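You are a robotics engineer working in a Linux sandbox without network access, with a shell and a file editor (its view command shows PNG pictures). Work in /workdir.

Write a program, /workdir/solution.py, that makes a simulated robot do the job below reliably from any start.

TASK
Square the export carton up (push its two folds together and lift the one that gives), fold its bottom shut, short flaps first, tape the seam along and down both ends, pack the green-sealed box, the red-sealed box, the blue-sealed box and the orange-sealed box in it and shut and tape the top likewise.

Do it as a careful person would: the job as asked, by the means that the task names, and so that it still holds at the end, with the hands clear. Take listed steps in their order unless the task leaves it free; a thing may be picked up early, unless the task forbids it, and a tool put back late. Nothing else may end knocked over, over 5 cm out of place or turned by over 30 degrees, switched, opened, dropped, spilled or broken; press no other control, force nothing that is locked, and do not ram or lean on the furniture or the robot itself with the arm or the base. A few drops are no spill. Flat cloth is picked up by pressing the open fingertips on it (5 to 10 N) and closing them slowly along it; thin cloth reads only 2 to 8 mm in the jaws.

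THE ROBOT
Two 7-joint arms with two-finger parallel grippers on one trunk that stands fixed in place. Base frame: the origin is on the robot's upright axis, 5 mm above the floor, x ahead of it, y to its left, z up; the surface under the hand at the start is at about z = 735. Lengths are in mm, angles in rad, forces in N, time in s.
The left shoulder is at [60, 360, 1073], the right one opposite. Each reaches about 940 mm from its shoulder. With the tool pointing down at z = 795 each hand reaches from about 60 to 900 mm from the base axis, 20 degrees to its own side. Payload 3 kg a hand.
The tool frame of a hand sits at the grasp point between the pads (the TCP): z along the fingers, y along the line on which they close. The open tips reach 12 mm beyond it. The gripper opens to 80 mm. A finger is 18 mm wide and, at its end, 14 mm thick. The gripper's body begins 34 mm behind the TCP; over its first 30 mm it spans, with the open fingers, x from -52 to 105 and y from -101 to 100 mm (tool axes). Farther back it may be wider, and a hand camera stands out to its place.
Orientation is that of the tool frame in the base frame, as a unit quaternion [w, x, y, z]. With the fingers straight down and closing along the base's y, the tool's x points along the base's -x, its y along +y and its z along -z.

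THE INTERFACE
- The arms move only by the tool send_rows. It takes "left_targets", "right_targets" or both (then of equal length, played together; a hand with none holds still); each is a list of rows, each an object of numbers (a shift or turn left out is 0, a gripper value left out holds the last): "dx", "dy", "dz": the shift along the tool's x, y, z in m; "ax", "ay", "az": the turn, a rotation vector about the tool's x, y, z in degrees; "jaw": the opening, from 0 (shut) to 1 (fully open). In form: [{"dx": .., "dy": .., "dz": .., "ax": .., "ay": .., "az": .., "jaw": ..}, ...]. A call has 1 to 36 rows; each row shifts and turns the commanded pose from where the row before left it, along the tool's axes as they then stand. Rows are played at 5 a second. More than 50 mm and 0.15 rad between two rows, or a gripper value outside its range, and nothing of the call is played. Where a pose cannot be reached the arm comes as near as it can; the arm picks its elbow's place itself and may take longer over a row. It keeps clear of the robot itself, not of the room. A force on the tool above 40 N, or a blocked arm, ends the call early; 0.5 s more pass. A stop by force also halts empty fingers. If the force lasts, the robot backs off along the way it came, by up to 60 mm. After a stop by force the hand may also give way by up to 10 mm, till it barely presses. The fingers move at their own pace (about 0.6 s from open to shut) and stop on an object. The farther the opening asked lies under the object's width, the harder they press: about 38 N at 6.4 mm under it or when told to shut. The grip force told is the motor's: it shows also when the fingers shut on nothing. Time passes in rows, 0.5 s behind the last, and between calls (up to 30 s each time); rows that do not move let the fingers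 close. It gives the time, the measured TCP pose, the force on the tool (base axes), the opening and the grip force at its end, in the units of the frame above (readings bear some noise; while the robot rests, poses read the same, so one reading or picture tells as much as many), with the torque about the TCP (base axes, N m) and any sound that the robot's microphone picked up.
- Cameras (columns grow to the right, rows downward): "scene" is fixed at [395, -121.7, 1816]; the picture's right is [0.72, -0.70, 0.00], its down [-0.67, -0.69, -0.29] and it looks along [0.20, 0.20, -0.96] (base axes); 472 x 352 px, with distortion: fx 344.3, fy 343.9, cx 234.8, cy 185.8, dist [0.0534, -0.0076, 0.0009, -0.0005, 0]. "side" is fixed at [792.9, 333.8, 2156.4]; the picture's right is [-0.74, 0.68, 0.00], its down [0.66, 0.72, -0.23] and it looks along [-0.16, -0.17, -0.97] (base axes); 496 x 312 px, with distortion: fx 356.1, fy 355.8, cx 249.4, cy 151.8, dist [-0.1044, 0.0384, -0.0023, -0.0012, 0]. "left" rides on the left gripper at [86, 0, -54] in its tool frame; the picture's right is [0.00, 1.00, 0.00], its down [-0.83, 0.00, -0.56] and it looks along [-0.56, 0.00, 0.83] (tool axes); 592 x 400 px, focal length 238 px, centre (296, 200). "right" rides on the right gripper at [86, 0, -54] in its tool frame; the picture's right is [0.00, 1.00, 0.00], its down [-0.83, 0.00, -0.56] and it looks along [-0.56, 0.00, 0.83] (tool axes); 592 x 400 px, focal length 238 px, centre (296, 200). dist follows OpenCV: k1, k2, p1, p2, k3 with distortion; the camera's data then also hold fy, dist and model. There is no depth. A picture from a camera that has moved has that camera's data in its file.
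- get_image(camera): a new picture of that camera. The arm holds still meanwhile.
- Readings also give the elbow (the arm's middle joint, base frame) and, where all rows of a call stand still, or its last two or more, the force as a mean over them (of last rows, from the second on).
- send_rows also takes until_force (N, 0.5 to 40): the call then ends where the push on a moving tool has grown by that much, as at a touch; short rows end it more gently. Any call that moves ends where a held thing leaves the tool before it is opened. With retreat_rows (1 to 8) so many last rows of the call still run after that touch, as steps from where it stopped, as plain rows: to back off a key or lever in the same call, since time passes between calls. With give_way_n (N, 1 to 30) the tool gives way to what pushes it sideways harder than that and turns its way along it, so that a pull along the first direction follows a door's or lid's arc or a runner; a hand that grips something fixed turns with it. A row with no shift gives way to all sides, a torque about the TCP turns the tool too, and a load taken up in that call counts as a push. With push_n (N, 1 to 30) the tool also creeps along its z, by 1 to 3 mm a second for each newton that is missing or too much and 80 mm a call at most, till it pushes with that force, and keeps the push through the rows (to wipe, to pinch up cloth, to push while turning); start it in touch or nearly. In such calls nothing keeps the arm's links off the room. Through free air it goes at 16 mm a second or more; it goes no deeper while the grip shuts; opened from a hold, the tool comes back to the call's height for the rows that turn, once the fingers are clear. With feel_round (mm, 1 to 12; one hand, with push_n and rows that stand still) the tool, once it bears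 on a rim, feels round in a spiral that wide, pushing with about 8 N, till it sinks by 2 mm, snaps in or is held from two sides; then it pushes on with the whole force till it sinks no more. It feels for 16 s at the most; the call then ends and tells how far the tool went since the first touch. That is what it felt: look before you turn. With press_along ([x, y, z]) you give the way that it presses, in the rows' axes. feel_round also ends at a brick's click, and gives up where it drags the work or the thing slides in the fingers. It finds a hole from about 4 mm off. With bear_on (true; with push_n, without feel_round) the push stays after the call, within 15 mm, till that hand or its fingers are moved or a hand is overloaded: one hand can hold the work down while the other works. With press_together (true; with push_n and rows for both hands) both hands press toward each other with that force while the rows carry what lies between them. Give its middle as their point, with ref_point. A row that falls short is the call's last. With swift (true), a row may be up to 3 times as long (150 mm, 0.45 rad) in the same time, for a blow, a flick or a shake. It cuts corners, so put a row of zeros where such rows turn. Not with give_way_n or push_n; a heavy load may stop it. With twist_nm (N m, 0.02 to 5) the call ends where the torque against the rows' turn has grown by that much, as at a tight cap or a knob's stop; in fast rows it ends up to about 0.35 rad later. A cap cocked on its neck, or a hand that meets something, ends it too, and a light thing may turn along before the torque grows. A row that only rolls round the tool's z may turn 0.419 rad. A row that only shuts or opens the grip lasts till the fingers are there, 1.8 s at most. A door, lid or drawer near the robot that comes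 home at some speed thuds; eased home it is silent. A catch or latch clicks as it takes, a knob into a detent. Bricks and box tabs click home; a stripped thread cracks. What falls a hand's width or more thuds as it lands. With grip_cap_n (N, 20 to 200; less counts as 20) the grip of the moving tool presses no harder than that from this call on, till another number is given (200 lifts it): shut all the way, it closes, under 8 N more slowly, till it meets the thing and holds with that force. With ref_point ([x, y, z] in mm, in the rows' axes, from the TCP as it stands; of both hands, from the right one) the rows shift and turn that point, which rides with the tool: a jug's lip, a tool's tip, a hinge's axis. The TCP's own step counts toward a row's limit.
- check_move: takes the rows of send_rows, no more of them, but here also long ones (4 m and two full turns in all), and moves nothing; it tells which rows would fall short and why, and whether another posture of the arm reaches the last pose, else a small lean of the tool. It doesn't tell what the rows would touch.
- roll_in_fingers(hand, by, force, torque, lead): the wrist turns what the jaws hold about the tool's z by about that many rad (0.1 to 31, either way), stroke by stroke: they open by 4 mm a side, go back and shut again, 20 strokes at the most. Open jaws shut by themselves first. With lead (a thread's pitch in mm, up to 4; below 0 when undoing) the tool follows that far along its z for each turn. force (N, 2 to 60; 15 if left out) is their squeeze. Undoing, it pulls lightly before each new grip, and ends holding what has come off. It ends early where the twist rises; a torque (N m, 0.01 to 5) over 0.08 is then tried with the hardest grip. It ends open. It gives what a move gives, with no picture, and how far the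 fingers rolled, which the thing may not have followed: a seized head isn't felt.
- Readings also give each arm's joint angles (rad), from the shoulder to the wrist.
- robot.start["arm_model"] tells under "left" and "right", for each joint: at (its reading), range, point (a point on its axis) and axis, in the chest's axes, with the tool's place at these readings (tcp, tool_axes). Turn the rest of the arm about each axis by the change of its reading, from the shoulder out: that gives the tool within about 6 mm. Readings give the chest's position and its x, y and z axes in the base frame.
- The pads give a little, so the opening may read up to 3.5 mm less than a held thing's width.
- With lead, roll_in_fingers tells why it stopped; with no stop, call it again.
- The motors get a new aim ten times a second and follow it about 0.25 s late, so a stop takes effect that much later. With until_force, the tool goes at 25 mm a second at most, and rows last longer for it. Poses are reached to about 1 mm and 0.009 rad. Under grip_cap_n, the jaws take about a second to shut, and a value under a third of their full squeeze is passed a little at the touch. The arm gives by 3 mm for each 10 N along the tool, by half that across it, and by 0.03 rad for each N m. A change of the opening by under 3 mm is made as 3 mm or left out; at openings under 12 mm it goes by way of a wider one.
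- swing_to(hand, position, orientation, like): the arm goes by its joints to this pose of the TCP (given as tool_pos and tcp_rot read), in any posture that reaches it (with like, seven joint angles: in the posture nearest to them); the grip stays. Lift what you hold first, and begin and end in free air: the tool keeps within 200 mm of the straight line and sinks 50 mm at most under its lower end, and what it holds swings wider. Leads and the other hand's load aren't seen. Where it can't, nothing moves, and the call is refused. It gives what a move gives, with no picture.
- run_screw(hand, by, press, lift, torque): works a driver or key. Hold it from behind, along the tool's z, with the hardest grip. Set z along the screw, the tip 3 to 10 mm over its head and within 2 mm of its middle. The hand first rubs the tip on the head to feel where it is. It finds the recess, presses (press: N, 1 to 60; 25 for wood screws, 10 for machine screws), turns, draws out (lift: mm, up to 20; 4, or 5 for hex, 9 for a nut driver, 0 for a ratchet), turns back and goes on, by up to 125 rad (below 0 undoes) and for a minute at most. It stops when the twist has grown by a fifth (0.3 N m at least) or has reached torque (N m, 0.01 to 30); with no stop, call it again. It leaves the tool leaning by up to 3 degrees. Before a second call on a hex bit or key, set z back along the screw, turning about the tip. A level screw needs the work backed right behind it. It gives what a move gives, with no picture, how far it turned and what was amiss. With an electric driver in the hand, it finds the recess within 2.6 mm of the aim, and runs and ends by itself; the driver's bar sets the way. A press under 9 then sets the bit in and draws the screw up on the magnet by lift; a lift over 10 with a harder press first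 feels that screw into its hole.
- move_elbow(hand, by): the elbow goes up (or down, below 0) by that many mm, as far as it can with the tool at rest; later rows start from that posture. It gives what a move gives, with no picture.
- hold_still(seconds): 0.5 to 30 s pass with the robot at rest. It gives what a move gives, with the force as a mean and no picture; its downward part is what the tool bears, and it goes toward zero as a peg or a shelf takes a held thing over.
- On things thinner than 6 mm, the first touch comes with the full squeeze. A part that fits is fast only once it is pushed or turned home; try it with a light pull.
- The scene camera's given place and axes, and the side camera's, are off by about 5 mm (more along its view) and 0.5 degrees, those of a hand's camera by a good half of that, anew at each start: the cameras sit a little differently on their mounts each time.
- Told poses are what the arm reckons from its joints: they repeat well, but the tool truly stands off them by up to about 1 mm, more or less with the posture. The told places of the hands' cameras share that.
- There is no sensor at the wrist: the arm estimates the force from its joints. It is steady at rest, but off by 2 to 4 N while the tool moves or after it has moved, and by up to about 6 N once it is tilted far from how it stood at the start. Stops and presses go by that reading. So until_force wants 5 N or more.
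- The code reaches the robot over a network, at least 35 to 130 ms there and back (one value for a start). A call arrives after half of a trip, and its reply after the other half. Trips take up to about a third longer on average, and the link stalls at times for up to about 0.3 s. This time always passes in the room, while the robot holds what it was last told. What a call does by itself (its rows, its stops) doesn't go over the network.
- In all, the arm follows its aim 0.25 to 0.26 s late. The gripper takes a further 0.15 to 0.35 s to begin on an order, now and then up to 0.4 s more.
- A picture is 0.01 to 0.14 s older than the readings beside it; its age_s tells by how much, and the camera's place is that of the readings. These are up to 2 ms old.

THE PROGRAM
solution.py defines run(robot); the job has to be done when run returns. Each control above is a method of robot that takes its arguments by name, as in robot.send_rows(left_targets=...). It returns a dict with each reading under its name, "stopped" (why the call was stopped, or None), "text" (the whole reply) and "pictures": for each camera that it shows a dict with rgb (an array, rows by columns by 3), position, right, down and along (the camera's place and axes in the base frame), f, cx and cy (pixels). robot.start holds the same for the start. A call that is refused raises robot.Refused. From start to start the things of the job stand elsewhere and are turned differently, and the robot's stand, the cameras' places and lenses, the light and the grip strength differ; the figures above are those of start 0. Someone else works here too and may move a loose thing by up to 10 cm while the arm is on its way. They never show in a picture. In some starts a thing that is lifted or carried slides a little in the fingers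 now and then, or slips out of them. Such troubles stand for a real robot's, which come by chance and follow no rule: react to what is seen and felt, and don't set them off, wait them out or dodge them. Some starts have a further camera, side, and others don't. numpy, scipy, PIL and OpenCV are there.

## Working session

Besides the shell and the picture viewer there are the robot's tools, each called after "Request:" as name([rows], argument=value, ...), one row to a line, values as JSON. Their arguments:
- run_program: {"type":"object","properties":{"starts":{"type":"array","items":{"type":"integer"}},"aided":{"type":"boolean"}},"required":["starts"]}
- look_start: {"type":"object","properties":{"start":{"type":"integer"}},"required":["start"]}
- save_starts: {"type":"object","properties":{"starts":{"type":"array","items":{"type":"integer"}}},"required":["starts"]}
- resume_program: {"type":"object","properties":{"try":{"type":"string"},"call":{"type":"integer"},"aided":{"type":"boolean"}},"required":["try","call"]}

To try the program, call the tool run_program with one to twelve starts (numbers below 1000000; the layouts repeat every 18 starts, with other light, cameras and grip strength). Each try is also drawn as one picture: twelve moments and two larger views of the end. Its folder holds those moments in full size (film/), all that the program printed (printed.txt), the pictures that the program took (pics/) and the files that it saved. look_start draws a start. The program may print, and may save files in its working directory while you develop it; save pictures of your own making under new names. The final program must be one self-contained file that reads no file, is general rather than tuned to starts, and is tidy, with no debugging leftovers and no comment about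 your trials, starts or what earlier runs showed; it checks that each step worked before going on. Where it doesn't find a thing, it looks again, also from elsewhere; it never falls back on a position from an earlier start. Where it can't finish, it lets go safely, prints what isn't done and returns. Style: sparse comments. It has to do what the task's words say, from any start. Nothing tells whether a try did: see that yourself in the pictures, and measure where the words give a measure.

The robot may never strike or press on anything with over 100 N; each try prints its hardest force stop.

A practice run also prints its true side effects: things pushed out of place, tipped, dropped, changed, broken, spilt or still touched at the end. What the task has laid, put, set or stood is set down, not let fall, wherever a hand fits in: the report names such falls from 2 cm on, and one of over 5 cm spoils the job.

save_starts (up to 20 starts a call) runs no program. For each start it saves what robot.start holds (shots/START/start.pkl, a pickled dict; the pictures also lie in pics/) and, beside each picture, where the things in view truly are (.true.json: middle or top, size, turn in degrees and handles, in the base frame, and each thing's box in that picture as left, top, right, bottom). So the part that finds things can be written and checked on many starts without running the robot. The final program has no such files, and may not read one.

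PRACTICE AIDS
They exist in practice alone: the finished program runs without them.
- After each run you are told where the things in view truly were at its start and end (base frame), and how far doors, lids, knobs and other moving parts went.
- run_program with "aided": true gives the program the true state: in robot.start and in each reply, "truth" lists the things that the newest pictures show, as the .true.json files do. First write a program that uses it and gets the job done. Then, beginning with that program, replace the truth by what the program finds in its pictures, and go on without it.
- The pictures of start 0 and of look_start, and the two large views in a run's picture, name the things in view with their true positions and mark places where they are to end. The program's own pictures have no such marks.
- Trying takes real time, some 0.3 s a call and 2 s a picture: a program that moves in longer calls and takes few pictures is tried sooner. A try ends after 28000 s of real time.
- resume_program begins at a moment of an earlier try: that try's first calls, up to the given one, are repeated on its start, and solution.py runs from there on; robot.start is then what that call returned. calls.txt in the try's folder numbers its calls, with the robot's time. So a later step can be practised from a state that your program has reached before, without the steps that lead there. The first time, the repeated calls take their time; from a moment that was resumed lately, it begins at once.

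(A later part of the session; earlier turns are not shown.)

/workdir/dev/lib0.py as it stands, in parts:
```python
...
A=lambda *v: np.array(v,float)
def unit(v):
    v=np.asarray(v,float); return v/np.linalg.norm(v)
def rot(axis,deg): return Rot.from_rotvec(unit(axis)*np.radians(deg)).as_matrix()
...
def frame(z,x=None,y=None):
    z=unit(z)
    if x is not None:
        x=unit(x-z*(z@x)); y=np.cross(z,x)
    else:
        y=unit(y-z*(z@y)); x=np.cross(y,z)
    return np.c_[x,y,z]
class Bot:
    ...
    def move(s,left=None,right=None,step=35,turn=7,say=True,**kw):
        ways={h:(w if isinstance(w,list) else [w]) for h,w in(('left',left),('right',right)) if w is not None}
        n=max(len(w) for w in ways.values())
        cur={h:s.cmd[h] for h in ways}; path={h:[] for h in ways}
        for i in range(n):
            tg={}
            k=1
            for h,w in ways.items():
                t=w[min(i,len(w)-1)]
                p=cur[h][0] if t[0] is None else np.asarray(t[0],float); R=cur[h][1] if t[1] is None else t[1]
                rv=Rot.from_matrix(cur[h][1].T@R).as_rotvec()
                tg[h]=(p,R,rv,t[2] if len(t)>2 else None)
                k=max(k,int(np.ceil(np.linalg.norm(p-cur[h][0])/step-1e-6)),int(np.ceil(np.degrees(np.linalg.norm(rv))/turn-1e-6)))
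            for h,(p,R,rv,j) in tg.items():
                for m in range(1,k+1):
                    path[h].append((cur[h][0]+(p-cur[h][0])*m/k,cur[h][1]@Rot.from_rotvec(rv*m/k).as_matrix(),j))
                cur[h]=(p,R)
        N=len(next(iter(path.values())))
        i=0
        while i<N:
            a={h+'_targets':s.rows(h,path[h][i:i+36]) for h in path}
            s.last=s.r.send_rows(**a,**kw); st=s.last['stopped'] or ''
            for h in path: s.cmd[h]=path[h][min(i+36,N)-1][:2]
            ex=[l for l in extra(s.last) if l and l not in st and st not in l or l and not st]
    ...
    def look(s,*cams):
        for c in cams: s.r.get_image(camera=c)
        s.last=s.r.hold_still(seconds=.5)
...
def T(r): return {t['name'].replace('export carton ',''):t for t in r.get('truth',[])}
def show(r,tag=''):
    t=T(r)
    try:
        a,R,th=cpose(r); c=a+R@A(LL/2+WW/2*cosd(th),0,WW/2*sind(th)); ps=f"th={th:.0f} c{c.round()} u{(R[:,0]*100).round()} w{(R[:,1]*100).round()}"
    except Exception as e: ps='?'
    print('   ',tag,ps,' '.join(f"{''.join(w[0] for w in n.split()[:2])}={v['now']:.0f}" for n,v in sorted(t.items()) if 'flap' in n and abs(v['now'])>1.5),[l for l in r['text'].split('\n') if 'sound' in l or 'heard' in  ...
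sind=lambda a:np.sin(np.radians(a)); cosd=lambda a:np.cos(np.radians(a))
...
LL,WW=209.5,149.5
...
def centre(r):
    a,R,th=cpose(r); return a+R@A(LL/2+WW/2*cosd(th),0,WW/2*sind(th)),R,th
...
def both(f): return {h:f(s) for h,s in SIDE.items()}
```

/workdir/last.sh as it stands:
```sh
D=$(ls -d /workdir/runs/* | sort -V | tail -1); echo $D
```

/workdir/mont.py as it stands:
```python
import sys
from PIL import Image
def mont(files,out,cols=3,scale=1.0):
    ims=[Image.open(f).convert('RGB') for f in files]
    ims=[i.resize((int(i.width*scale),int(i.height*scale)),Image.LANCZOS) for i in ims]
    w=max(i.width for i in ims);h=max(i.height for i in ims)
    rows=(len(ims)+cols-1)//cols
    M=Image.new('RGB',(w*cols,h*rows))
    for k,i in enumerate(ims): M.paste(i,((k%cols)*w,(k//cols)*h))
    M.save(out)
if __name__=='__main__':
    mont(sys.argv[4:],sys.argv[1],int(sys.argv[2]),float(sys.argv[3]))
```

Request:
run_program(starts=[5], aided=true)

```text
start 5: the program ran to its end; ended at 134 s after 60 calls; force stops 1, the hardest at 40 N; side effects: ship left bottom is still touched; ship right bottom is still touched; picture: runs/021_start5/film.png
truly, at the start (base frame, mm): green-sealed box middle [642.0, -141.0, 806.0], turned 147.0 degrees; export carton inside top [571.0, 281.0, 817.0], turned -101.0 degrees; red-sealed box middle [608.0, -188.0, 806.0], turned 147.0 degrees; blue-sealed box middle [578.0, -238.0, 806.0], turned 147.0 degrees; orange-sealed box middle [545.0, -285.0, 806.0], turned 147.0 degrees; export carton left wall middle [645.0, 298.0, 747.0], turned to 2.0 degrees (shut 90.0, open 0.0); export carton left bottom flap middle [537.0, 318.0, 747.0], turned to 0.0 degrees (shut 90.0, open 0.0); ribbed foam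 stand middle [594.0, -214.0, 756.0], turned 147.0 degrees; export carton front bottom flap middle [528.0, 289.0, 741.0], turned to 0.0 degrees (shut 90.0, open 0.0); export carton back wall middle [612.0, 121.0, 750.0], turned to 178.0 degrees (shut 90.0, open 0.0); export carton left top flap middle [753.0, 278.0, 747.0], turned to 0.0 degrees (shut 90.0, open 0.0); export carton back bottom flap middle [500.0, 142.0, 750.0], turned to 0.0 degrees (shut 90.0, open 0.0); export carton front top flap middle [752.0, 248.0, 741.0], turned to 0.0 degrees (shut 90.0, open 0.0); export carton right wall middle [607.0, 92.0, 743.0], turned to 2.0 degrees (shut 90.0, open 0.0); export carton right bottom flap middle [499.0, 112.0, 743.0], turned to -0.0 degrees (shut 90.0, open 0.0); export carton back top flap middle [724.0, 101.0, 750.0], turned to 0.0 degrees (shut 90.0, open 0.0)
truly, at the end (base frame, mm): export carton middle [564.0, 134.0, 890.0], turned 16.0 degrees; green-sealed box middle [642.0, -141.0, 806.0], turned 147.0 degrees; red-sealed box middle [608.0, -188.0, 806.0], turned 147.0 degrees; blue-sealed box middle [578.0, -238.0, 806.0], turned 147.0 degrees; orange-sealed box middle [545.0, -285.0, 806.0], turned 147.0 degrees; export carton left bottom flap middle [466.0, 188.0, 976.0], turned to 68.4 degrees (shut 90.0, open 0.0); export carton right bottom flap middle [605.0, 222.0, 976.0], turned to 69.6 degrees (shut 90.0, open 0.0); export carton back bottom flap middle [505.0, 282.0, 1004.0], turned to -8.5 degrees (shut 90.0, open 0.0); export carton front bottom flap middle [566.0, 128.0, 1004.0], turned to -9.2 degrees (shut 90.0, open 0.0); export carton left wall middle [433.0, 175.0, 890.0], turned to 95.3 degrees (shut 90.0, open 0.0);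 export carton right wall middle [638.0, 236.0, 890.0], turned to 95.3 degrees (shut 90.0, open 0.0); export carton back wall middle [507.0, 277.0, 890.0], turned to 84.7 degrees (shut 90.0, open 0.0); export carton left top flap middle [434.0, 175.0, 781.0], turned to 1.4 degrees (shut 90.0, open 0.0); export carton back top flap middle [507.0, 275.0, 777.0], turned to 1.9 degrees (shut 90.0, open 0.0); export carton front top flap middle [564.0, 134.0, 777.0], turned to 0.9 degrees (shut 90.0, open 0.0); red tape gun middle [657.0, 533.0, 768.0], turned 20.0 degrees
truly, parts that move: export carton left wall turns from 90 (shut) to 0 (open) degrees: 2 at the start, 2 to 135 on the way, 95.3 at the end; export carton left bottom flap turns from 90 (shut) to 0 (open) degrees: 0 at the start, 0 to 69.6 on the way, 68.4 at the end; export carton front bottom flap turns from 90 (shut) to 0 (open) degrees: 0 at the start, -22.6 to 1.3 on the way, -9.2 at the end; export carton back wall turns from 90 (shut) to 0 (open) degrees: 178 at the start, 45 to 178 on the way, 84.7 at the end; export carton left top flap turns from 90 (shut) to 0 (open) degrees: 0 at the start, 0 to 1.4 on the way, 1.4 at the end; export carton back bottom flap turns from 90 (shut) to 0 (open) degrees: 0 at the start, -22.7 to 0 on the way, -8.5 at the end; export carton front top flap turns from 90 (shut) to 0 (open) degrees: 0 at the start, -0.1 to 0.9 on the way, 0.9 at the end; export carton right wall turns from 90 (shut) to 0 (open) degrees: 2 at the start, 2 to 135 on the way, 95.3 at the end
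```

```bash
cd /workdir && D=$(bash last.sh); cat $D/log.txt; tail -1 $D/calls.txt
```

```text
t 9.7 l e[ 1 17  3] F[ 6 33  0] w79.9 | r e[  1 -14  -2] F[ -8 -31   3] w64.4 
     th=2 c[627. 196. 745.] u[-17. -99.  -1.] w[ 99. -17.   0.]  
t 15.9 l e[1 5 1] F[3 9 2] w79.9 | r e[ 1 -1  2] F[-2 -6  3] w60.7 
    60 th=63 c[619. 159. 812.] u[-18. -98.  -4.] w[ 98. -18.  -0.]  
t 19.3 l e[0 1 0] F[ 1 -1  0] w79.9 | r e[0 1 0] F[-2  0  1] w60.3 
    back th=18 c[624. 185. 768.] u[-18. -98.  -5.] w[ 98. -18.  -0.]  
t 21.1 r e[-1  1  0] F[-2  2  2] w56.2 
    under th=16 c[626. 199. 770.] u[-18. -96. -20.] w[ 98. -18.  -0.]  
t 22.3 l e[0 4 1] F[ 2  8 -1] w79.9 | r e[ 0 -1  1] F[-2 -4  0] w51.1 
    (20, 0) th=26 c[626. 195. 781.] u[-18. -97. -16.] w[ 98. -18.   0.]  
t 24.3 l e[0 0 0] F[2 4 2] w79.9 | r e[0 0 1] F[-1 -1  0] w45.1 
    (30, 8) th=40 c[623. 182. 807.] u[-16. -99.   3.] w[ 98. -16.   8.]  
t 26.3 l e[0 0 1] F[2 2 1] w79.9 | r e[0 0 0] F[-1  1 -2] w40.3 
    (34, 18) th=35 c[618. 161. 836.] u[-17. -93.  32.] w[ 98. -18.  -0.]  
t 27.7 l e[0 0 1] F[ 3 -1  5] w79.9 | r e[0 0 0] F[-2  0 -1] w34.4 
    (34, 28) th=35 c[615. 144. 859.] u[-16. -86.  48.] w[ 98. -18.  -0.]  
t 29.3 l e[0 0 1] F[3 2 3] w79.9 | r e[0 0 1] F[-1  0 -3] w26.3 
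    (32, 40) th=26 c[611. 119. 883.] u[-13. -72.  68.] w[ 98. -18.   0.]  
t 32.5 l e[-1 -2  1] F[ 2 -4  5] w79.9 | r e[ 0 -1  3] F[-1 -2  3] w8.9 
    pinch th=2 c[612. 120. 885.] u[-11. -60.  79.] w[ 98. -18.   0.]  
t 36.3 l e[ 0 -1  1] F[0 2 1] w79.9 | r e[0 0 1] F[ 1 -1 -2] w8.1 
    hang th=2 c[614. 139. 982.] u[ -0.  -3. 100.] w[ 98. -18.  -0.]  
t 40.5 l e[0 0 0] F[ 1  0 -1] w79.9 | r e[ 1 -1  2] F[0 0 0] w8.1 
    over th=2 c[452. 181. 951.] u[ -2.  -0. 100.] w[  -0. -100.   -0.]  
t 43.8 r e[ 2 -1 20] F[-1  0  1] w8.1 stopped in row 13 (right hand): the force on the tool changed by as much as was 
    down th=2 c[452. 180. 919.] u[ -2.  -0. 100.] w[  -0. -100.   -0.]  
t 46.1 r e[-1  2  0] F[-1  0  1] w30.3 
    open th=16 c[455. 180. 917.] u[-11.  -0.  99.] w[  -0. -100.   -0.]  
t 47.3 r e[-1  1  1] F[ 0 -2  4] w30.3 
    35 th=22 c[451. 180. 916.] u[-17.  -0.  99.] w[   1. -100.   -0.]  
t 48.1 r e[-1  1  1] F[ 0 -1  4] w30.3 
    45 th=25 c[451. 180. 916.] u[-19.  -0.  98.] w[   1. -100.   -0.]  
t 49.8 r e[-1  1  8] F[-1 -3 19] w32.9 
    60 th=32 c[450. 180. 913.] u[-24.  -0.  97.] w[   0. -100.   -0.]  
t 51.5 r e[-1  1 10] F[-2 -1 21] w53.3 
    80 th=60 c[451. 181. 897.] u[-42.  -0.  91.] w[   1. -100.   -0.]  
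t 53.6 r e[-2  2  0] F[-2  0  2] w30.0 stopped in row 7 (right hand): the held thing left the tool; the commanded pose 
    100 th=102 c[450. 181. 858.] u[-65.  -0.  76.] w[   1. -100.    0.]  
t 55.8 r e[0 0 1] F[-2  0  3] w29.6 
    120 th=121 c[451. 181. 834.] u[-71.  -1.  70.] w[   1. -100.    0.]  
t 57.6 r e[0 0 3] F[-2  1  8] w30.0 
    135 th=135 c[451. 180. 817.] u[-75.  -1.  67.] w[   1. -100.   -0.]  
     th=135 c[451. 180. 816.] u[-75.  -1.  67.] w[   1. -100.   -0.]  
t 71.6 r e[1 0 0] F[-1  0  2] w29.6 
    125 th=125 c[464. 181. 829.] u[-62.  -0.  78.] w[   1. -100.    0.]  
t 73.4 r e[ 0  0 -1] F[-2  0  2] w29.6 
    110 th=111 c[491. 181. 841.] u[-36.  -0.  93.] w[   1. -100.   -0.]  
t 75.2 r e[-1  0 -1] F[-1  1  2] w29.6 
    95 th=97 c[517. 181. 847.] u[-12.  -0.  99.] w[   1. -100.   -0.]  
t 76.6 r e[-2 -1  1] F[-1  2  3] w29.6 
    85 th=93 c[525. 181. 847.] u[ -5.  -0. 100.] w[   1. -100.   -0.]  
t 77.6 r e[-1  0  0] F[0 1 1] w29.6 
    free th=92 c[525. 181. 847.] u[ -4.  -0. 100.] w[   1. -100.   -0.]  
t 86.3 l e[-1  0  0] F[ 4  0 -1] w41.4 
t 88.2 l e[-1  1  0] F[ 5  1 -1] w41.4 
     th=92 c[525. 181. 848.] u[ -4.   0. 100.] w[   1. -100.    0.]  
t 91.5 l e[-1  1  0] F[5 0 0] w3.3 
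    pinch th=92 c[525. 181. 848.] u[ -4.  -0. 100.] w[   1. -100.   -0.]  
t 95.2 l e[0 0 1] F[ 3  1 -2] w3.3 
    hang th=90 c[525. 365. 930.] u[  1. -60.  80.] w[  1. -80. -60.]  
t 96.2 l e[0 1 1] F[ 3  2 -1] w3.3 
    36 th=90 c[526. 366. 914.] u[  1. -60.  80.] w[  1. -80. -60.]  
t 98.0 l e[0 1 1] F[2 1 0] w3.3 
    45 th=89 c[524. 333. 919.] u[  2. -69.  72.] w[  1. -72. -69.]  
t 100.0 l e[-1  0  1] F[3 2 1] w3.3 
    55 th=88 c[523. 301. 922.] u[  3. -81.  58.] w[  1. -58. -81.]  
t 102.0 l e[-1  0  2] F[2 1 2] w3.3 
    65 th=89 c[524. 270. 920.] u[  3. -90.  43.] w[  1. -43. -90.]  
t 104.0 l e[-2  1  2] F[1 0 3] w3.3 
    75 th=89 c[523. 240. 911.] u[  3. -97.  25.] w[  0. -25. -97.]  
t 106.0 l e[-2  1  2] F[-1  0  0] w3.3 
    85 th=89 c[523. 213. 897.] u[   3. -100.    8.] w[   0.   -8. -100.]  
t 107.1 l e[-1  1  3] F[0 1 4] w3.3 
    90 th=88 c[523. 199. 891.] u[   3. -100.   -1.] w[   0.    1. -100.]  
t 112.7 l e[-1  0  3] F[1 0 2] w3.3 
    yawed th=93 c[532. 203. 890.] u[100.  -5.   0.] w[   0.   -0. -100.] bt=2 
t 114.7 l e[-1  0  3] F[ 0  0 -1] w30.3 
t 115.7 l e[-1  1  2] F[0 0 0] w30.3 
    free th=93 c[532. 203. 890.] u[100.  -5.   0.] w[   0.    0. -100.]  
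t 123.5 l e[0 0 1] F[2 1 0] w0.0 | r e[0 0 0] F[1 1 0] w0.0 
t 125.5 l e[1 2 1] F[ 7  1 -1] w0.0 | r e[-1  0  0] F[-6  2 -2] w0.0 
    15 th=103 c[531. 204. 892.] u[100.  -1.  -0.] w[  -0.    1. -100.] lb=13 rb=13 
t 126.9 l e[2 2 2] F[10  2  0] w0.0 | r e[-3  0  0] F[-9  0  0] w0.0 
    30 th=105 c[532. 206. 895.] u[100.   5.   0.] w[  -0.    2. -100.] bb=-5 fb=-5 lb=26 rb=26 
t 128.3 l e[3 4 2] F[14  5 -1] w0.0 | r e[-4  0  0] F[-12  -2   0] w0.0 
    45 th=105 c[530. 208. 895.] u[99. 14. -1.] w[  -1.    4. -100.] bb=-10 fb=-10 lb=40 rb=39 
t 129.7 l e[4 5 4] F[15  6  1] w0.0 | r e[-4 -1  1] F[-15  -5   1] w0.0 
    60 th=104 c[532. 205. 890.] u[97. 24. -0.] w[  -0.    0. -100.] bb=-14 fb=-14 lb=50 rb=49 
t 131.1 l e[5 5 7] F[15  7 10] w0.0 | r e[-5 -2  6] F[-15  -6   9] w0.0 
    75 th=101 c[533. 204. 890.] u[96. 29. -0.] w[  -0.    0. -100.] bb=-17 bt=2 fb=-17 lb=62 rb=62 
t 132.5 l e[ 8  5 16] F[20  6 28] w0.0 | r e[-8 -1 14] F[-23  -5  25] w0.0 
    90 th=100 c[533. 205. 890.] u[96. 30. -0.] w[  -0.    0. -100.] bb=-23 bt=3 fb=-23 lb=70 rb=70 
t 133.5 l e[ 8  8 32] F[3 6 7] w0.0 | r e[-4 -2 31] F[-4 -3  4] w0.0 stopped in row 3 (left hand): the force on the tool passed its limit at 40 N (th
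    HALT th=95 c[535. 206. 890.] u[96. 28. -0.] w[  -0.    0. -100.] bb=-8 bt=2 fb=-9 lb=68 rb=70 
60 133.8 s get_image
```

```bash
cd /workdir && grep -n "107.1" runs/021_start5/calls.txt
cat > dev/fl.py <<'E'
up=lambda P,d:(P[0]+Z*d,)+P[1:]
def shorts(robot,b):
    c,R,th=centre(b.last); u=unit(R[:,0]*A(1,1,0)); u*=np.sign(u[1]); v=np.cross(Z,u); top=c+Z*72
    def F(s,a,back=0):
        R=frame(-Z*cosd(65)-s*u*sind(65),x=-Z); rad=np.interp(a,[0,30,60,90],[48,45,35,29])
        p=top+s*u*(LL/2)+rad*(Z*cosd(a)-s*u*sind(a))+(3.5+back+18*max(0,sind(25-a)))*(s*u*cosd(a)+Z*sind(a))
        return (p-R@A(9,0,12),R,50)
    b.move(**both(lambda s:[up(F(s,0,back=40),70),F(s,0,back=30),F(s,0,back=5)]))
    for a in(10,20,30,45,60,75,90,102):
        b.move(**both(lambda s:F(s,a)),step=5); show(b.last,a)
    robot.get_image(camera='side')
    for hold in(.5,3,12):
        b.move(**both(lambda s:F(s,102,-3)),step=5); show(b.last,'in')
        show(robot.hold_still(seconds=hold))
        b.move(**both(lambda s:[F(s,70),F(s,35)]),step=10); show(b.last,'out')
    show(robot.hold_still(seconds=10))
    b.move(**both(lambda s:[F(s,0,back=30),up(F(s,0,back=40),70)]))
E
cat dev/lib0.py dev/fl.py > solution.py; cat >> solution.py <<'E'
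def main(robot,b):
    z0=739.3
    b.move(left=[(None,None,30)]*3); b.move(left=(b.cmd['left'][0]+Z*60,None)); show(b.last,'free')
    b.look('side')
    shorts(robot,b)
E
```

```text
44:44 107.1 s send_rows
```

Request:
resume_program(try="021_start5", call=44, aided=true)

```text
start 5: the program ran to its end; ended at 118 s after 8 calls; force stops 0; side effects: none; picture: runs/022_start5/film.png
truly, at the start (base frame, mm): green-sealed box middle [642.0, -141.0, 806.0], turned 147.0 degrees; export carton inside top [571.0, 281.0, 817.0], turned -101.0 degrees; red-sealed box middle [608.0, -188.0, 806.0], turned 147.0 degrees; blue-sealed box middle [578.0, -238.0, 806.0], turned 147.0 degrees; orange-sealed box middle [545.0, -285.0, 806.0], turned 147.0 degrees; export carton left wall middle [645.0, 298.0, 747.0], turned to 2.0 degrees (shut 90.0, open 0.0); export carton left bottom flap middle [537.0, 318.0, 747.0], turned to 0.0 degrees (shut 90.0, open 0.0); ribbed foam stand middle [594.0, -214.0, 756.0], turned 147.0 degrees; export carton front bottom flap middle [528.0, 289.0, 741.0], turned to 0.0 degrees (shut 90.0, open 0.0); export carton back wall middle [612.0, 121.0, 750.0], turned to 178.0 degrees (shut 90.0, open 0.0); export carton left top flap middle [753.0, 278.0, 747.0], turned to 0.0 degrees (shut 90.0, open 0.0); export carton back bottom flap middle [500.0, 142.0, 750.0], turned to 0.0 degrees (shut 90.0, open 0.0); export carton front top flap middle [752.0, 248.0, 741.0], turned to 0.0 degrees (shut 90.0, open 0.0); export carton right wall middle [607.0, 92.0, 743.0], turned to 2.0 degrees (shut 90.0, open 0.0); export carton right bottom flap middle [499.0, 112.0, 743.0], turned to -0.0 degrees (shut 90.0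, open 0.0); export carton back top flap middle [724.0, 101.0, 750.0], turned to 0.0 degrees (shut 90.0, open 0.0)
truly, at the end (base frame, mm): export carton middle [446.0, 200.0, 890.0], turned -88.0 degrees; green-sealed box middle [642.0, -141.0, 806.0], turned 147.0 degrees; export carton inside top [523.0, 202.0, 960.0], turned -88.0 degrees; red-sealed box middle [608.0, -188.0, 806.0], turned 147.0 degrees; blue-sealed box middle [578.0, -238.0, 806.0], turned 147.0 degrees; orange-sealed box middle [545.0, -285.0, 806.0], turned 147.0 degrees; export carton left bottom flap middle [519.0, 307.0, 1000.0], turned to 0.4 degrees (shut 90.0, open 0.0); export carton right bottom flap middle [526.0, 94.0, 1000.0], turned to 0.6 degrees (shut 90.0, open 0.0); export carton front bottom flap middle [446.0, 200.0, 1004.0], turned to 0.4 degrees (shut 90.0, open 0.0); export carton back bottom flap middle [600.0, 201.0, 1004.0], turned to 0.0 degrees (shut 90.0, open 0.0); export carton left wall middle [519.0, 307.0, 890.0], turned to 88.5 degrees (shut 90.0, open 0.0); export carton right wall middle [527.0, 94.0, 890.0], turned to 88.5 degrees (shut 90.0, open 0.0); export carton back wall middle [600.0, 201.0, 890.0], turned to 91.5 degrees (shut 90.0, open 0.0); export carton left top flap middle [519.0, 306.0, 781.0], turned to 1.4 degrees (shut 90.0, open 0.0); export carton right top flap middle [526.0, 94.0, 781.0], turned to 0.0 degrees (shut 90.0, open 0.0); export carton front top flap middle [446.0, 200.0, 777.0], turned to 0.2 degrees (shut 90.0, open 0.0)
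truly, parts that move: export carton left wall turns from 90 (shut) to 0 (open) degrees: 2 at the start, 2 to 135 on the way, 88.5 at the end; export carton left bottom flap turns from 90 (shut) to 0 (open) degrees: 0 at the start, 0 to 0.4 on the way, 0.4 at the end; export carton front bottom flap turns from 90 (shut) to 0 (open) degrees: 0 at the start, 0 to 1.3 on the way, 0.4 at the end; export carton back wall turns from 90 (shut) to 0 (open) degrees: 178 at the start, 45 to 178 on the way, 91.5 at the end; export carton left top flap turns from 90 (shut) to 0 (open) degrees: 0 at the start, 0 to 1.7 on the way, 1.4 at the end; export carton back bottom flap turns from 90 (shut) to 0 (open) degrees: 0 at the start, 0 to 0 on the way, 0 at the end; export carton front top flap turns from 90 (shut) to 0 (open) degrees: 0 at the start, 0 to 0.9 on the way, 0.2 at the end; export carton right wall turns from 90 (shut) to 0 (open) degrees: 2 at the start, 2 to 135 on the way, 88.5 at the end
```

```bash
cd /workdir && D=$(bash last.sh); cat $D/log.txt; tail -1 $D/calls.txt
```

```text
t 108.8 l e[ 0  0 -1] F[1 1 0] w30.3 
t 111.6 l e[ 0  0 -1] F[1 0 0] w30.3 
    free th=88 c[523. 200. 890.] u[   3. -100.   -0.] w[  -0.    0. -100.]  
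t 117.4 l e[ 1 17 68] F[3 0 0] w50.3 | r e[ -8 -43  70] F[-2  0  0] w49.6 stopped in row 17 (left hand): the arm was blocked (forearm on something outside the left forearm leant on something, up to 34 N hardest press of base, trunk or arm so far: 32 N
    HALT th=88 c[522. 200. 890.] u[   3. -100.   -0.] w[  -0.    0. -100.]  
52 117.8 s get_image
```

```bash
cd /workdir && D=$(bash last.sh); ls $D/film; python3 mont.py v/a.png 2 0.9 $(ls $D/film/* | tail -2)
```

```text
00_0s.png
01_16s.png
02_26s.png
03_33s.png
04_46s.png
05_58s.png
06_75s.png
07_86s.png
08_98s.png
09_104s.png
10_118s.png
11_118s.png
```

View /workdir/v/a.png

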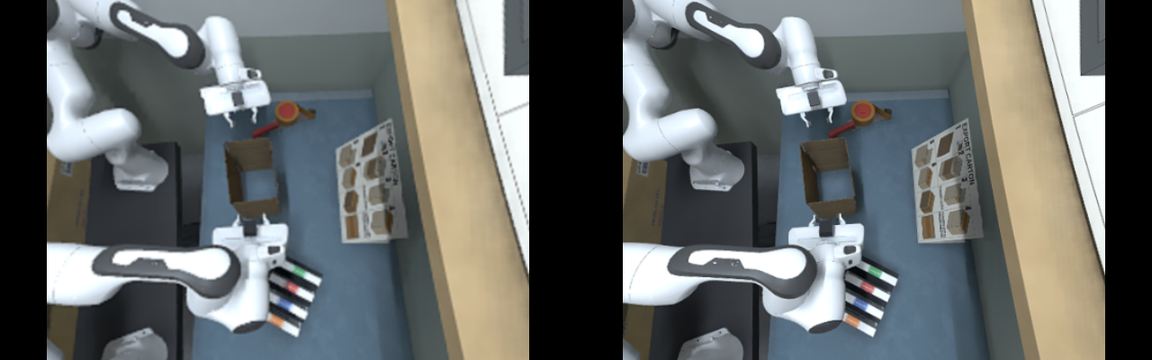

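```bash
cd /workdir && grep -n "115.7" runs/021_start5/calls.txt
cat > dev/fl.py <<'E'
up=lambda P,d:(P[0]+Z*d,)+P[1:]
def box(b):
    c,R,th=centre(b.last); u=unit(R[:,0]*A(1,1,0)); u*=np.sign(u[0]); return c+Z*75.5,u,np.cross(Z,u)
def shorts(robot,b):
    top,u,v=box(b)
    def PN(a,r,g):
        d=Z*cosd(a)+v*sind(a); n=-v*cosd(a)+Z*sind(a)
        return (top-v*WW/2+d*r+n*1.75,frame(-d,x=-u),g)
    b.move(left=(top+v*170+Z*170,frame(-Z,x=v),80),say=0)
    b.move(right=[PN(0,140,40),PN(0,58,40)],step=20,say=0); b.move(right=[PN(0,58,0)]*5,grip_cap_n=30); show(b.last,'pinch')
    b.move(right=[PN(a,58,0) for a in range(-5,-56,-5)]); show(b.last,'out')
    top,u,v=box(b); H=frame(-Z,x=v)
    def F(s,a,back=0,rad=62):
        p=top-3.5*Z+v*33+s*u*LL/2+rad*(Z*cosd(a)-s*u*sind(a))+(3.5+back)*(s*u*cosd(a)+Z*sind(a))
        return (p+s*u*14*np.clip((90-a)/8,-1,1)+Z*12,H,0)
    for s,hold in((1,1),(-1,10)):
        b.move(left=[up(F(s,0,15),60),F(s,0,15)],step=20,say=0)
        for a in(15,30,45,60,80,102):
            b.move(left=F(s,a),step=5); show(b.last,a)
        robot.get_image(camera='left')
        show(robot.hold_still(seconds=hold))
        b.move(left=[F(s,70),F(s,40),up(F(s,40),70)],step=10); show(b.last,'rest')
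    robot.get_image(camera='side')
    top,u,v=box(b)
    b.move(left=(top+v*33+Z*100,H,80),say=0)
    for h in(50,35,20,10):
        b.move(left=(top+v*33+Z*h,H,80),step=6); show(b.last,h)
    robot.get_image(camera='left'); robot.get_image(camera='right')
E
cat dev/lib0.py dev/fl.py > solution.py; cat >> solution.py <<'E'
def main(robot,b):
    z0=739.3
    b.look('side')
    shorts(robot,b)
E
```

```text
47:47 115.7 s send_rows
```

Request:
resume_program(try="021_start5", call=47, aided=true)

```text
start 5: the program ran to its end; ended at 122 s after 6 calls; force stops 0; side effects: none; picture: runs/023_start5/film.png
truly, at the start (base frame, mm): green-sealed box middle [642.0, -141.0, 806.0], turned 147.0 degrees; export carton inside top [571.0, 281.0, 817.0], turned -101.0 degrees; red-sealed box middle [608.0, -188.0, 806.0], turned 147.0 degrees; blue-sealed box middle [578.0, -238.0, 806.0], turned 147.0 degrees; orange-sealed box middle [545.0, -285.0, 806.0], turned 147.0 degrees; export carton left wall middle [645.0, 298.0, 747.0], turned to 2.0 degrees (shut 90.0, open 0.0); export carton left bottom flap middle [537.0, 318.0, 747.0], turned to 0.0 degrees (shut 90.0, open 0.0); ribbed foam stand middle [594.0, -214.0, 756.0], turned 147.0 degrees; export carton front bottom flap middle [528.0, 289.0, 741.0], turned to 0.0 degrees (shut 90.0, open 0.0); export carton back wall middle [612.0, 121.0, 750.0], turned to 178.0 degrees (shut 90.0, open 0.0); export carton left top flap middle [753.0, 278.0, 747.0], turned to 0.0 degrees (shut 90.0, open 0.0); export carton back bottom flap middle [500.0, 142.0, 750.0], turned to 0.0 degrees (shut 90.0, open 0.0); export carton front top flap middle [752.0, 248.0, 741.0], turned to 0.0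 degrees (shut 90.0, open 0.0); export carton right wall middle [607.0, 92.0, 743.0], turned to 2.0 degrees (shut 90.0, open 0.0); export carton right bottom flap middle [499.0, 112.0, 743.0], turned to -0.0 degrees (shut 90.0, open 0.0); export carton back top flap middle [724.0, 101.0, 750.0], turned to 0.0 degrees (shut 90.0, open 0.0)
truly, at the end (base frame, mm): export carton middle [532.0, 126.0, 890.0], turned -3.0 degrees; green-sealed box middle [642.0, -141.0, 806.0], turned 147.0 degrees; export carton inside top [536.0, 203.0, 960.0], turned -3.0 degrees; red-sealed box middle [608.0, -188.0, 806.0], turned 147.0 degrees; blue-sealed box middle [578.0, -238.0, 806.0], turned 147.0 degrees; orange-sealed box middle [545.0, -285.0, 806.0], turned 147.0 degrees; export carton right bottom flap middle [638.0, 197.0, 1000.0], turned to 0.4 degrees (shut 90.0, open 0.0); export carton back bottom flap middle [532.0, 280.0, 1004.0], turned to 0.0 degrees (shut 90.0, open 0.0); export carton front bottom flap middle [532.0, 126.0, 1004.0], turned to 0.4 degrees (shut 90.0, open 0.0); export carton right wall middle [639.0, 197.0, 890.0], turned to 92.9 degrees (shut 90.0, open 0.0); export carton left bottom flap middle [426.0, 208.0, 1000.0], turned to 0.4 degrees (shut 90.0, open 0.0); export carton back wall middle [532.0, 280.0, 890.0], turned to 87.1 degrees (shut 90.0, open 0.0); export carton left wall middle [425.0, 208.0, 890.0], turned to 92.9 degrees (shut 90.0, open 0.0); export carton right top flap middle [639.0, 197.0, 781.0], turned to 0.0 degrees (shut 90.0, open 0.0); export carton back top flap middle [532.0, 279.0, 777.0], turned to 1.5 degrees (shut 90.0, open 0.0); export carton front top flap middle [532.0, 126.0, 777.0], turned to -0.0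 degrees (shut 90.0, open 0.0)
truly, parts that move: export carton left wall turns from 90 (shut) to 0 (open) degrees: 2 at the start, 2 to 92.9 on the way, 92.9 at the end; export carton left bottom flap turns from 90 (shut) to 0 (open) degrees: 0 at the start, 0 to 0.4 on the way, 0.4 at the end; export carton front bottom flap turns from 90 (shut) to 0 (open) degrees: 0 at the start, 0 to 0.4 on the way, 0.4 at the end; export carton back wall turns from 90 (shut) to 0 (open) degrees: 178 at the start, 87.1 to 178 on the way, 87.1 at the end; export carton left top flap turns from 90 (shut) to 0 (open) degrees: 0 at the start, 0 to 0 on the way, 0 at the end; export carton back bottom flap turns from 90 (shut) to 0 (open) degrees: 0 at the start, 0 to 0 on the way, 0 at the end; export carton front top flap turns from 90 (shut) to 0 (open) degrees: 0 at the start, -0.1 to 0.2 on the way, -0 at the end; export carton right wall turns from 90 (shut) to 0 (open) degrees: 2 at the start, 2 to 92.9 on the way, 92.9 at the end
```

```bash
cd /workdir && D=$(bash last.sh); cat $D/log.txt; tail -1 $D/calls.txt
```

```text
SHORT left [ 613.   241.9 1092.4] [ 541.1  372.5 1135.7] [ 90.2  42.5 -95.8 109.9  43.3  79.2 118.2]
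    HALT th=93 c[532. 203. 890.] u[100.  -5.   0.] w[   0.    0. -100.]  
53 121.9 s get_image
```

```bash
cd /workdir && python3 - <<'E'
s=open('dev/lib0.py').read()
s=s.replace("path={h:[] for h in ways}\n","path={h:[] for h in ways}; q7={h:s.last[h+'_joint angles'][6] for h in ways}\n")
s=s.replace("""                rv=Rot.from_matrix(cur[h][1].T@R).as_rotvec()
""","""                D=cur[h][1].T@R; ax=np.cross(Z,D[:,2]); rv=ax/max(np.linalg.norm(ax),1e-9)*np.arctan2(np.linalg.norm(ax),D[2,2])
                tw=(Rot.from_rotvec(-rv)*Rot.from_matrix(D)).as_rotvec()[2]
                if abs(tw)>1 and abs(q7[h]-tw+.785)>np.pi: tw-=2*np.pi*np.sign(tw)
                rv[2]=tw; q7[h]-=tw
""")
s=s.replace("cur[h][1]@Rot.from_rotvec(rv*m/k).as_matrix()","cur[h][1]@(Rot.from_rotvec(rv*A(1,1,0)*m/k)*Rot.from_rotvec(rv*Z*m/k)).as_matrix()")
open('dev/lib0.py','w').write(s)
E
cat > mk.sh <<'E'
cd /workdir; cat dev/lib0.py $(for n in "$@"; do echo dev/$n.py; done) - > solution.py
E
bash mk.sh fl <<'E'
def main(robot,b):
    b.look('side')
    shorts(robot,b)
E
```

```text
(no output)
```

Request:
resume_program(try="021_start5", call=47, aided=true)

```text
start 5: the program ran to its end; ended at 189 s after 34 calls; force stops 0; side effects: ship back is still touched; ship front bottom is still touched; picture: runs/024_start5/film.png
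truly, at the start (base frame, mm): green-sealed box middle [642.0, -141.0, 806.0], turned 147.0 degrees; export carton inside top [571.0, 281.0, 817.0], turned -101.0 degrees; red-sealed box middle [608.0, -188.0, 806.0], turned 147.0 degrees; blue-sealed box middle [578.0, -238.0, 806.0], turned 147.0 degrees; orange-sealed box middle [545.0, -285.0, 806.0], turned 147.0 degrees; export carton left wall middle [645.0, 298.0, 747.0], turned to 2.0 degrees (shut 90.0, open 0.0); export carton left bottom flap middle [537.0, 318.0, 747.0], turned to 0.0 degrees (shut 90.0, open 0.0); ribbed foam stand middle [594.0, -214.0, 756.0], turned 147.0 degrees; export carton front bottom flap middle [528.0, 289.0, 741.0], turned to 0.0 degrees (shut 90.0, open 0.0); export carton back wall middle [612.0, 121.0, 750.0], turned to 178.0 degrees (shut 90.0, open 0.0); export carton left top flap middle [753.0, 278.0, 747.0], turned to 0.0 degrees (shut 90.0, open 0.0); export carton back bottom flap middle [500.0, 142.0, 750.0], turned to 0.0 degrees (shut 90.0, open 0.0); export carton front top flap middle [752.0, 248.0, 741.0], turned to 0.0 degrees (shut 90.0, open 0.0); export carton right wall middle [607.0, 92.0, 743.0], turned to 2.0 degrees (shut 90.0, open 0.0); export carton right bottom flap middle [499.0, 112.0, 743.0], turned to -0.0 degrees (shut 90.0, open 0.0); export carton back top flap middle [724.0, 101.0, 750.0], turned to 0.0 degrees (shut 90.0, open 0.0)
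truly, at the end (base frame, mm): export carton middle [534.0, 181.0, 910.0], turned -3.0 degrees; green-sealed box middle [642.0, -141.0, 806.0], turned 147.0 degrees; export carton inside top [535.0, 184.0, 1014.0], turned -3.0 degrees; red-sealed box middle [608.0, -188.0, 806.0], turned 147.0 degrees; blue-sealed box middle [578.0, -238.0, 806.0], turned 147.0 degrees; orange-sealed box middle [545.0, -285.0, 806.0], turned 147.0 degrees; export carton front bottom flap middle [531.0, 96.0, 985.0], turned to -6.6 degrees (shut 90.0, open 0.0); export carton back wall middle [590.0, 279.0, 1014.0], turned to 110.1 degrees (shut 90.0, open 0.0); export carton back bottom flap middle [587.0, 196.0, 1093.0], turned to 0.0 degrees (shut 90.0, open 0.0); export carton left bottom flap middle [453.0, 156.0, 1039.0], turned to 0.4 degrees (shut 90.0, open 0.0); export carton left wall middle [456.0, 235.0, 963.0], turned to 69.9 degrees (shut 90.0, open 0.0); export carton right wall middle [669.0, 225.0, 961.0], turned to 69.9 degrees (shut 90.0, open 0.0); export carton back top flap middle [594.0, 360.0, 935.0], turned to 1.4 degrees (shut 90.0, open 0.0); export carton right bottom flap middle [665.0, 145.0, 1037.0], turned to 0.4 degrees (shut 90.0, open 0.0); export carton left top flap middle [460.0, 314.0, 887.0], turned to 1.4 degrees (shut 90.0, open 0.0); export carton right top flap middle [672.0, 304.0, 885.0], turned to 0.0 degrees (shut 90.0, open 0.0)
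truly, parts that move: export carton left wall turns from 90 (shut) to 0 (open) degrees: 2 at the start, 2 to 108.2 on the way, 69.9 at the end; export carton left bottom flap turns from 90 (shut) to 0 (open) degrees: 0 at the start, 0 to 0.4 on the way, 0.4 at the end; export carton front bottom flap turns from 90 (shut) to 0 (open) degrees: 0 at the start, -11.6 to 0.4 on the way, -6.6 at the end; export carton back wall turns from 90 (shut) to 0 (open) degrees: 178 at the start, 71.8 to 178 on the way, 110.1 at the end; export carton left top flap turns from 90 (shut) to 0 (open) degrees: 0 at the start, 0 to 1.4 on the way, 1.4 at the end; export carton back bottom flap turns from 90 (shut) to 0 (open) degrees: 0 at the start, 0 to 0 on the way, 0 at the end; export carton front top flap turns from 90 (shut) to 0 (open) degrees: 0 at the start, -1 to 0.2 on the way, -1 at the end; export carton right wall turns from 90 (shut) to 0 (open) degrees: 2 at the start, 2 to 108.2 on the way, 69.9 at the end
```

```bash
cd /workdir && D=$(bash last.sh); cat $D/log.txt; tail -1 $D/calls.txt
```

```text
t 130.3 r e[0 0 0] F[-1  0  2] w3.3 
    pinch th=93 c[532. 203. 890.] u[100.  -5.  -0.] w[  -0.   -0. -100.]  
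t 133.1 r e[0 1 0] F[-1  2 -1] w3.3 
    out th=90 c[536. 235. 972.] u[100.  -5.  -0.] w[  3.  75. -66.] fb=-5 
t 138.1 l e[0 1 0] F[0 0 0] w0.0 
    15 th=90 c[537. 236. 972.] u[100.  -5.  -0.] w[  4.  75. -66.] fb=-5 
t 139.5 l e[0 0 1] F[-1  0  1] w0.0 
    30 th=90 c[537. 236. 972.] u[100.  -5.  -0.] w[  4.  75. -66.] fb=-5 
t 140.9 l e[0 0 1] F[2 0 0] w0.0 
    45 th=90 c[537. 236. 972.] u[100.  -5.  -0.] w[  3.  75. -66.] fb=-5 
t 142.3 l e[0 1 0] F[2 0 0] w0.0 
    60 th=90 c[537. 236. 972.] u[100.  -5.  -0.] w[  4.  75. -66.] fb=-5 
t 144.1 l e[1 1 1] F[0 1 1] w0.0 
    80 th=90 c[537. 236. 972.] u[100.  -5.  -0.] w[  4.  75. -66.] fb=-5 
t 146.3 l e[0 1 0] F[0 4 3] w0.0 
    102 th=106 c[518. 232. 953.] u[100.  -6.  -1.] w[  3.  65. -76.] fb=-12 
     th=108 c[514. 233. 954.] u[100.  -5.  -0.] w[  3.  66. -75.] fb=-11 
t 151.8 l e[1 0 0] F[ 2 -1 -1] w0.0 
    rest th=91 c[536. 236. 969.] u[100.  -5.  -0.] w[  3.  73. -68.] fb=-7 
t 157.3 l e[1 1 1] F[0 0 1] w0.0 
    15 th=91 c[536. 236. 969.] u[100.  -5.  -0.] w[  3.  73. -68.] fb=-7 
t 158.7 l e[1 0 1] F[-1  1  1] w0.0 
    30 th=91 c[536. 236. 969.] u[100.  -5.  -0.] w[  3.  73. -68.] fb=-7 
t 160.1 l e[1 0 1] F[0 0 0] w0.0 
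    45 th=91 c[536. 236. 969.] u[100.  -5.  -0.] w[  3.  73. -68.] fb=-7 
t 161.5 l e[0 0 0] F[0 0 1] w0.0 
    60 th=91 c[536. 236. 969.] u[100.  -5.  -0.] w[  3.  73. -68.] fb=-7 
t 163.1 l e[0 1 0] F[0 1 1] w0.0 
    80 th=91 c[536. 236. 969.] u[100.  -5.  -0.] w[  3.  73. -68.] fb=-7 
t 165.3 l e[0 0 0] F[1 2 1] w0.0 
    102 th=68 c[565. 230. 958.] u[100.  -5.  -0.] w[  3.  69. -72.] fb=-9 
     th=68 c[565. 230. 958.] u[100.  -5.  -0.] w[  3.  69. -72.] fb=-9 
t 179.8 l e[0 1 0] F[ 0 -1 -1] w0.0 
    rest th=70 c[563. 232. 966.] u[100.  -5.  -1.] w[  3.  74. -67.] fb=-6 
t 185.2 l e[-1  0 -1] F[1 1 1] w79.9 
    50 th=70 c[562. 232. 967.] u[100.  -5.  -1.] w[  3.  74. -67.] fb=-6 
t 186.4 l e[ 0  0 -1] F[0 1 0] w79.9 
    35 th=70 c[562. 232. 967.] u[100.  -5.  -1.] w[  3.  74. -67.] fb=-6 
t 187.9 l e[ 0  1 -1] F[1 0 1] w79.9 
    20 th=70 c[562. 232. 967.] u[100.  -5.  -1.] w[  3.  74. -67.] fb=-6 
t 188.9 l e[1 1 0] F[1 2 2] w79.9 
    10 th=70 c[562. 230. 963.] u[100.  -4.  -1.] w[  3.  72. -69.] fb=-7 
81 189.1 s get_image
```

```bash
cd /workdir && cat > dev/fl.py <<'E'
up=lambda P,d:(P[0]+Z*d,)+P[1:]
def box(b):
    c,R,th=centre(b.last); u=unit(R[:,0]*A(1,1,0)); u*=np.sign(u[0]); return c+Z*75.5,u,np.cross(Z,u)
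def flap(hinge,out,a,rad,tilt,gap,inner=False,back=0):
    # fingertips on a flap folded in by a; camera outward
    R=frame(-Z*cosd(tilt)-out*sind(tilt),x=out); n=out*cosd(a)+Z*sind(a)
    p=hinge+rad*(Z*cosd(a)-out*sind(a))
    if inner: n=-n
    return (p+n*((0 if inner else 3.5)+back+9*abs(n@R[:,0]))-R@A(0,0,12),R,gap)
def spread(robot,b):
    top,u,v=box(b)
    F=lambda s,a,back=0: flap(top+s*v*WW/2,s*v,a,60,np.interp(-a,[0,40],[14,25]),60,True,back)
    b.move(**both(lambda s:[up(F(s,-30),110),up(F(s,0,8),50),F(s,0,8)]),step=20)
    for a in(10,20,30,45,0,60,75,90):
        b.move(**both(lambda s:F(s,-a)),step=5); show(b.last,-a)
    show(robot.hold_still(seconds=3))
    b.move(**both(lambda s:[F(s,-60),F(s,-30),up(F(s,-30),110)]),step=10); show(b.last,'rest')
def shorts(robot,b):
    top,u,v=box(b)
    F=lambda s,a,back=0: flap(top-3.5*Z+s*u*LL/2,s*u,a,np.interp(a,[60,135],[60,40]),22,60,False,back)
    b.move(**both(lambda s:[up(F(s,0,30),110),F(s,0,15)]),step=20)
    for a in(10,20,30,45,60,75,90,60,30,60,90,105,120,135):
        b.move(**both(lambda s:F(s,a)),step=5); show(b.last,a)
    robot.get_image(camera='left')
    show(robot.hold_still(seconds=12))
    b.move(**both(lambda s:[F(s,100),F(s,70),up(F(s,30),110)]),step=10); show(b.last,'rest')
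def longs(robot,b):
    top,u,v=box(b)
    F=lambda s,a,back=0: flap(top+s*v*WW/2,s*v,a,np.interp(a,[0,90],[62,40]),np.interp(a,[-45,20],[55,30]),60,False,back)
    b.move(**both(lambda s:[up(F(s,-55,30),130),F(s,-55,20)]),step=20)
    for a in(-40,-20,0,20,45,70,90):
        b.move(**both(lambda s:F(s,a)),step=5); show(b.last,a)
    robot.get_image(camera='left')
    show(robot.hold_still(seconds=12))
    b.move(**both(lambda s:[F(s,60),F(s,30),up(F(s,30),110)]),step=10); show(b.last,'rest')
E
bash mk.sh fl <<'E'
def main(robot,b):
    c1,R,th=centre(b.last); p,R=b.cmd['left']
    b.move(left=[(c1+rot(Z,-55*k)@(p-c1),rot(Z,-55*k)@R) for k in np.linspace(0,1,13)[1:]],turn=4); show(b.last,'yawed')
    b.move(left=[(None,None,30)]*3); b.move(left=(b.cmd['left'][0]+Z*60,None)); show(b.last,'free')
    b.move(left=(A(500,350,1150),None))
    b.look('side')
    spread(robot,b); shorts(robot,b); longs(robot,b)
E
```

```text
(no output)
```

Request:
resume_program(try="021_start5", call=44, aided=true)

```text
start 5: the program ran to its end; ended at 197 s after 39 calls; force stops 0; side effects: none; picture: runs/025_start5/film.png
truly, at the start (base frame, mm): green-sealed box middle [642.0, -141.0, 806.0], turned 147.0 degrees; export carton inside top [571.0, 281.0, 817.0], turned -101.0 degrees; red-sealed box middle [608.0, -188.0, 806.0], turned 147.0 degrees; blue-sealed box middle [578.0, -238.0, 806.0], turned 147.0 degrees; orange-sealed box middle [545.0, -285.0, 806.0], turned 147.0 degrees; export carton left wall middle [645.0, 298.0, 747.0], turned to 2.0 degrees (shut 90.0, open 0.0); export carton left bottom flap middle [537.0, 318.0, 747.0], turned to 0.0 degrees (shut 90.0, open 0.0); ribbed foam stand middle [594.0, -214.0, 756.0], turned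 147.0 degrees; export carton front bottom flap middle [528.0, 289.0, 741.0], turned to 0.0 degrees (shut 90.0, open 0.0); export carton back wall middle [612.0, 121.0, 750.0], turned to 178.0 degrees (shut 90.0, open 0.0); export carton left top flap middle [753.0, 278.0, 747.0], turned to 0.0 degrees (shut 90.0, open 0.0); export carton back bottom flap middle [500.0, 142.0, 750.0], turned to 0.0 degrees (shut 90.0, open 0.0); export carton front top flap middle [752.0, 248.0, 741.0], turned to 0.0 degrees (shut 90.0, open 0.0); export carton right wall middle [607.0, 92.0, 743.0], turned to 2.0 degrees (shut 90.0, open 0.0); export carton right bottom flap middle [499.0, 112.0, 743.0], turned to -0.0 degrees (shut 90.0, open 0.0); export carton back top flap middle [724.0, 101.0, 750.0], turned to 0.0 degrees (shut 90.0, open 0.0)
truly, at the end (base frame, mm): export carton middle [451.0, 266.0, 890.0], turned -130.0 degrees; green-sealed box middle [642.0, -141.0, 806.0], turned 147.0 degrees; export carton inside top [509.0, 217.0, 960.0], turned -130.0 degrees; red-sealed box middle [608.0, -188.0, 806.0], turned 147.0 degrees; blue-sealed box middle [578.0, -238.0, 806.0], turned 147.0 degrees; orange-sealed box middle [545.0, -285.0, 806.0], turned 147.0 degrees; export carton front bottom flap middle [428.0, 285.0, 990.0], turned to -51.2 degrees (shut 90.0, open 0.0); export carton back bottom flap middle [586.0, 143.0, 991.0], turned to -49.7 degrees (shut 90.0, open 0.0); export carton left bottom flap middle [551.0, 268.0, 971.0], turned to 76.5 degrees (shut 90.0, open 0.0); export carton right bottom flap middle [463.0, 160.0, 971.0], turned to 76.6 degrees (shut 90.0, open 0.0); export carton back wall middle [564.0, 162.0, 890.0], turned to 92.6 degrees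 (shut 90.0, open 0.0); export carton left wall middle [576.0, 295.0, 890.0], turned to 87.4 degrees (shut 90.0, open 0.0); export carton right wall middle [438.0, 132.0, 890.0], turned to 87.4 degrees (shut 90.0, open 0.0); export carton front top flap middle [451.0, 266.0, 777.0], turned to 0.6 degrees (shut 90.0, open 0.0); export carton right top flap middle [438.0, 133.0, 781.0], turned to 0.0 degrees (shut 90.0, open 0.0); carton leaflet middle [959.0, 140.0, 872.0], turned -96.0 degrees
truly, parts that move: export carton left wall turns from 90 (shut) to 0 (open) degrees: 2 at the start, 2 to 88.5 on the way, 87.4 at the end; export carton left bottom flap turns from 90 (shut) to 0 (open) degrees: 0 at the start, 0 to 127.2 on the way, 76.5 at the end; export carton front bottom flap turns from 90 (shut) to 0 (open) degrees: 0 at the start, -91.6 to 0.4 on the way, -51.2 at the end; export carton back wall turns from 90 (shut) to 0 (open) degrees: 178 at the start, 91.5 to 178 on the way, 92.6 at the end; export carton left top flap turns from 90 (shut) to 0 (open) degrees: 0 at the start, 0 to 1.4 on the way, 1.4 at the end; export carton back bottom flap turns from 90 (shut) to 0 (open) degrees: 0 at the start, -89.1 to 0 on the way, -49.7 at the end; export carton front top flap turns from 90 (shut) to 0 (open) degrees: 0 at the start, -0.2 to 1.4 on the way, 0.6 at the end; export carton right wall turns from 90 (shut) to 0 (open) degrees: 2 at the start, 2 to 88.5 on the way, 87.4 at the end
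```

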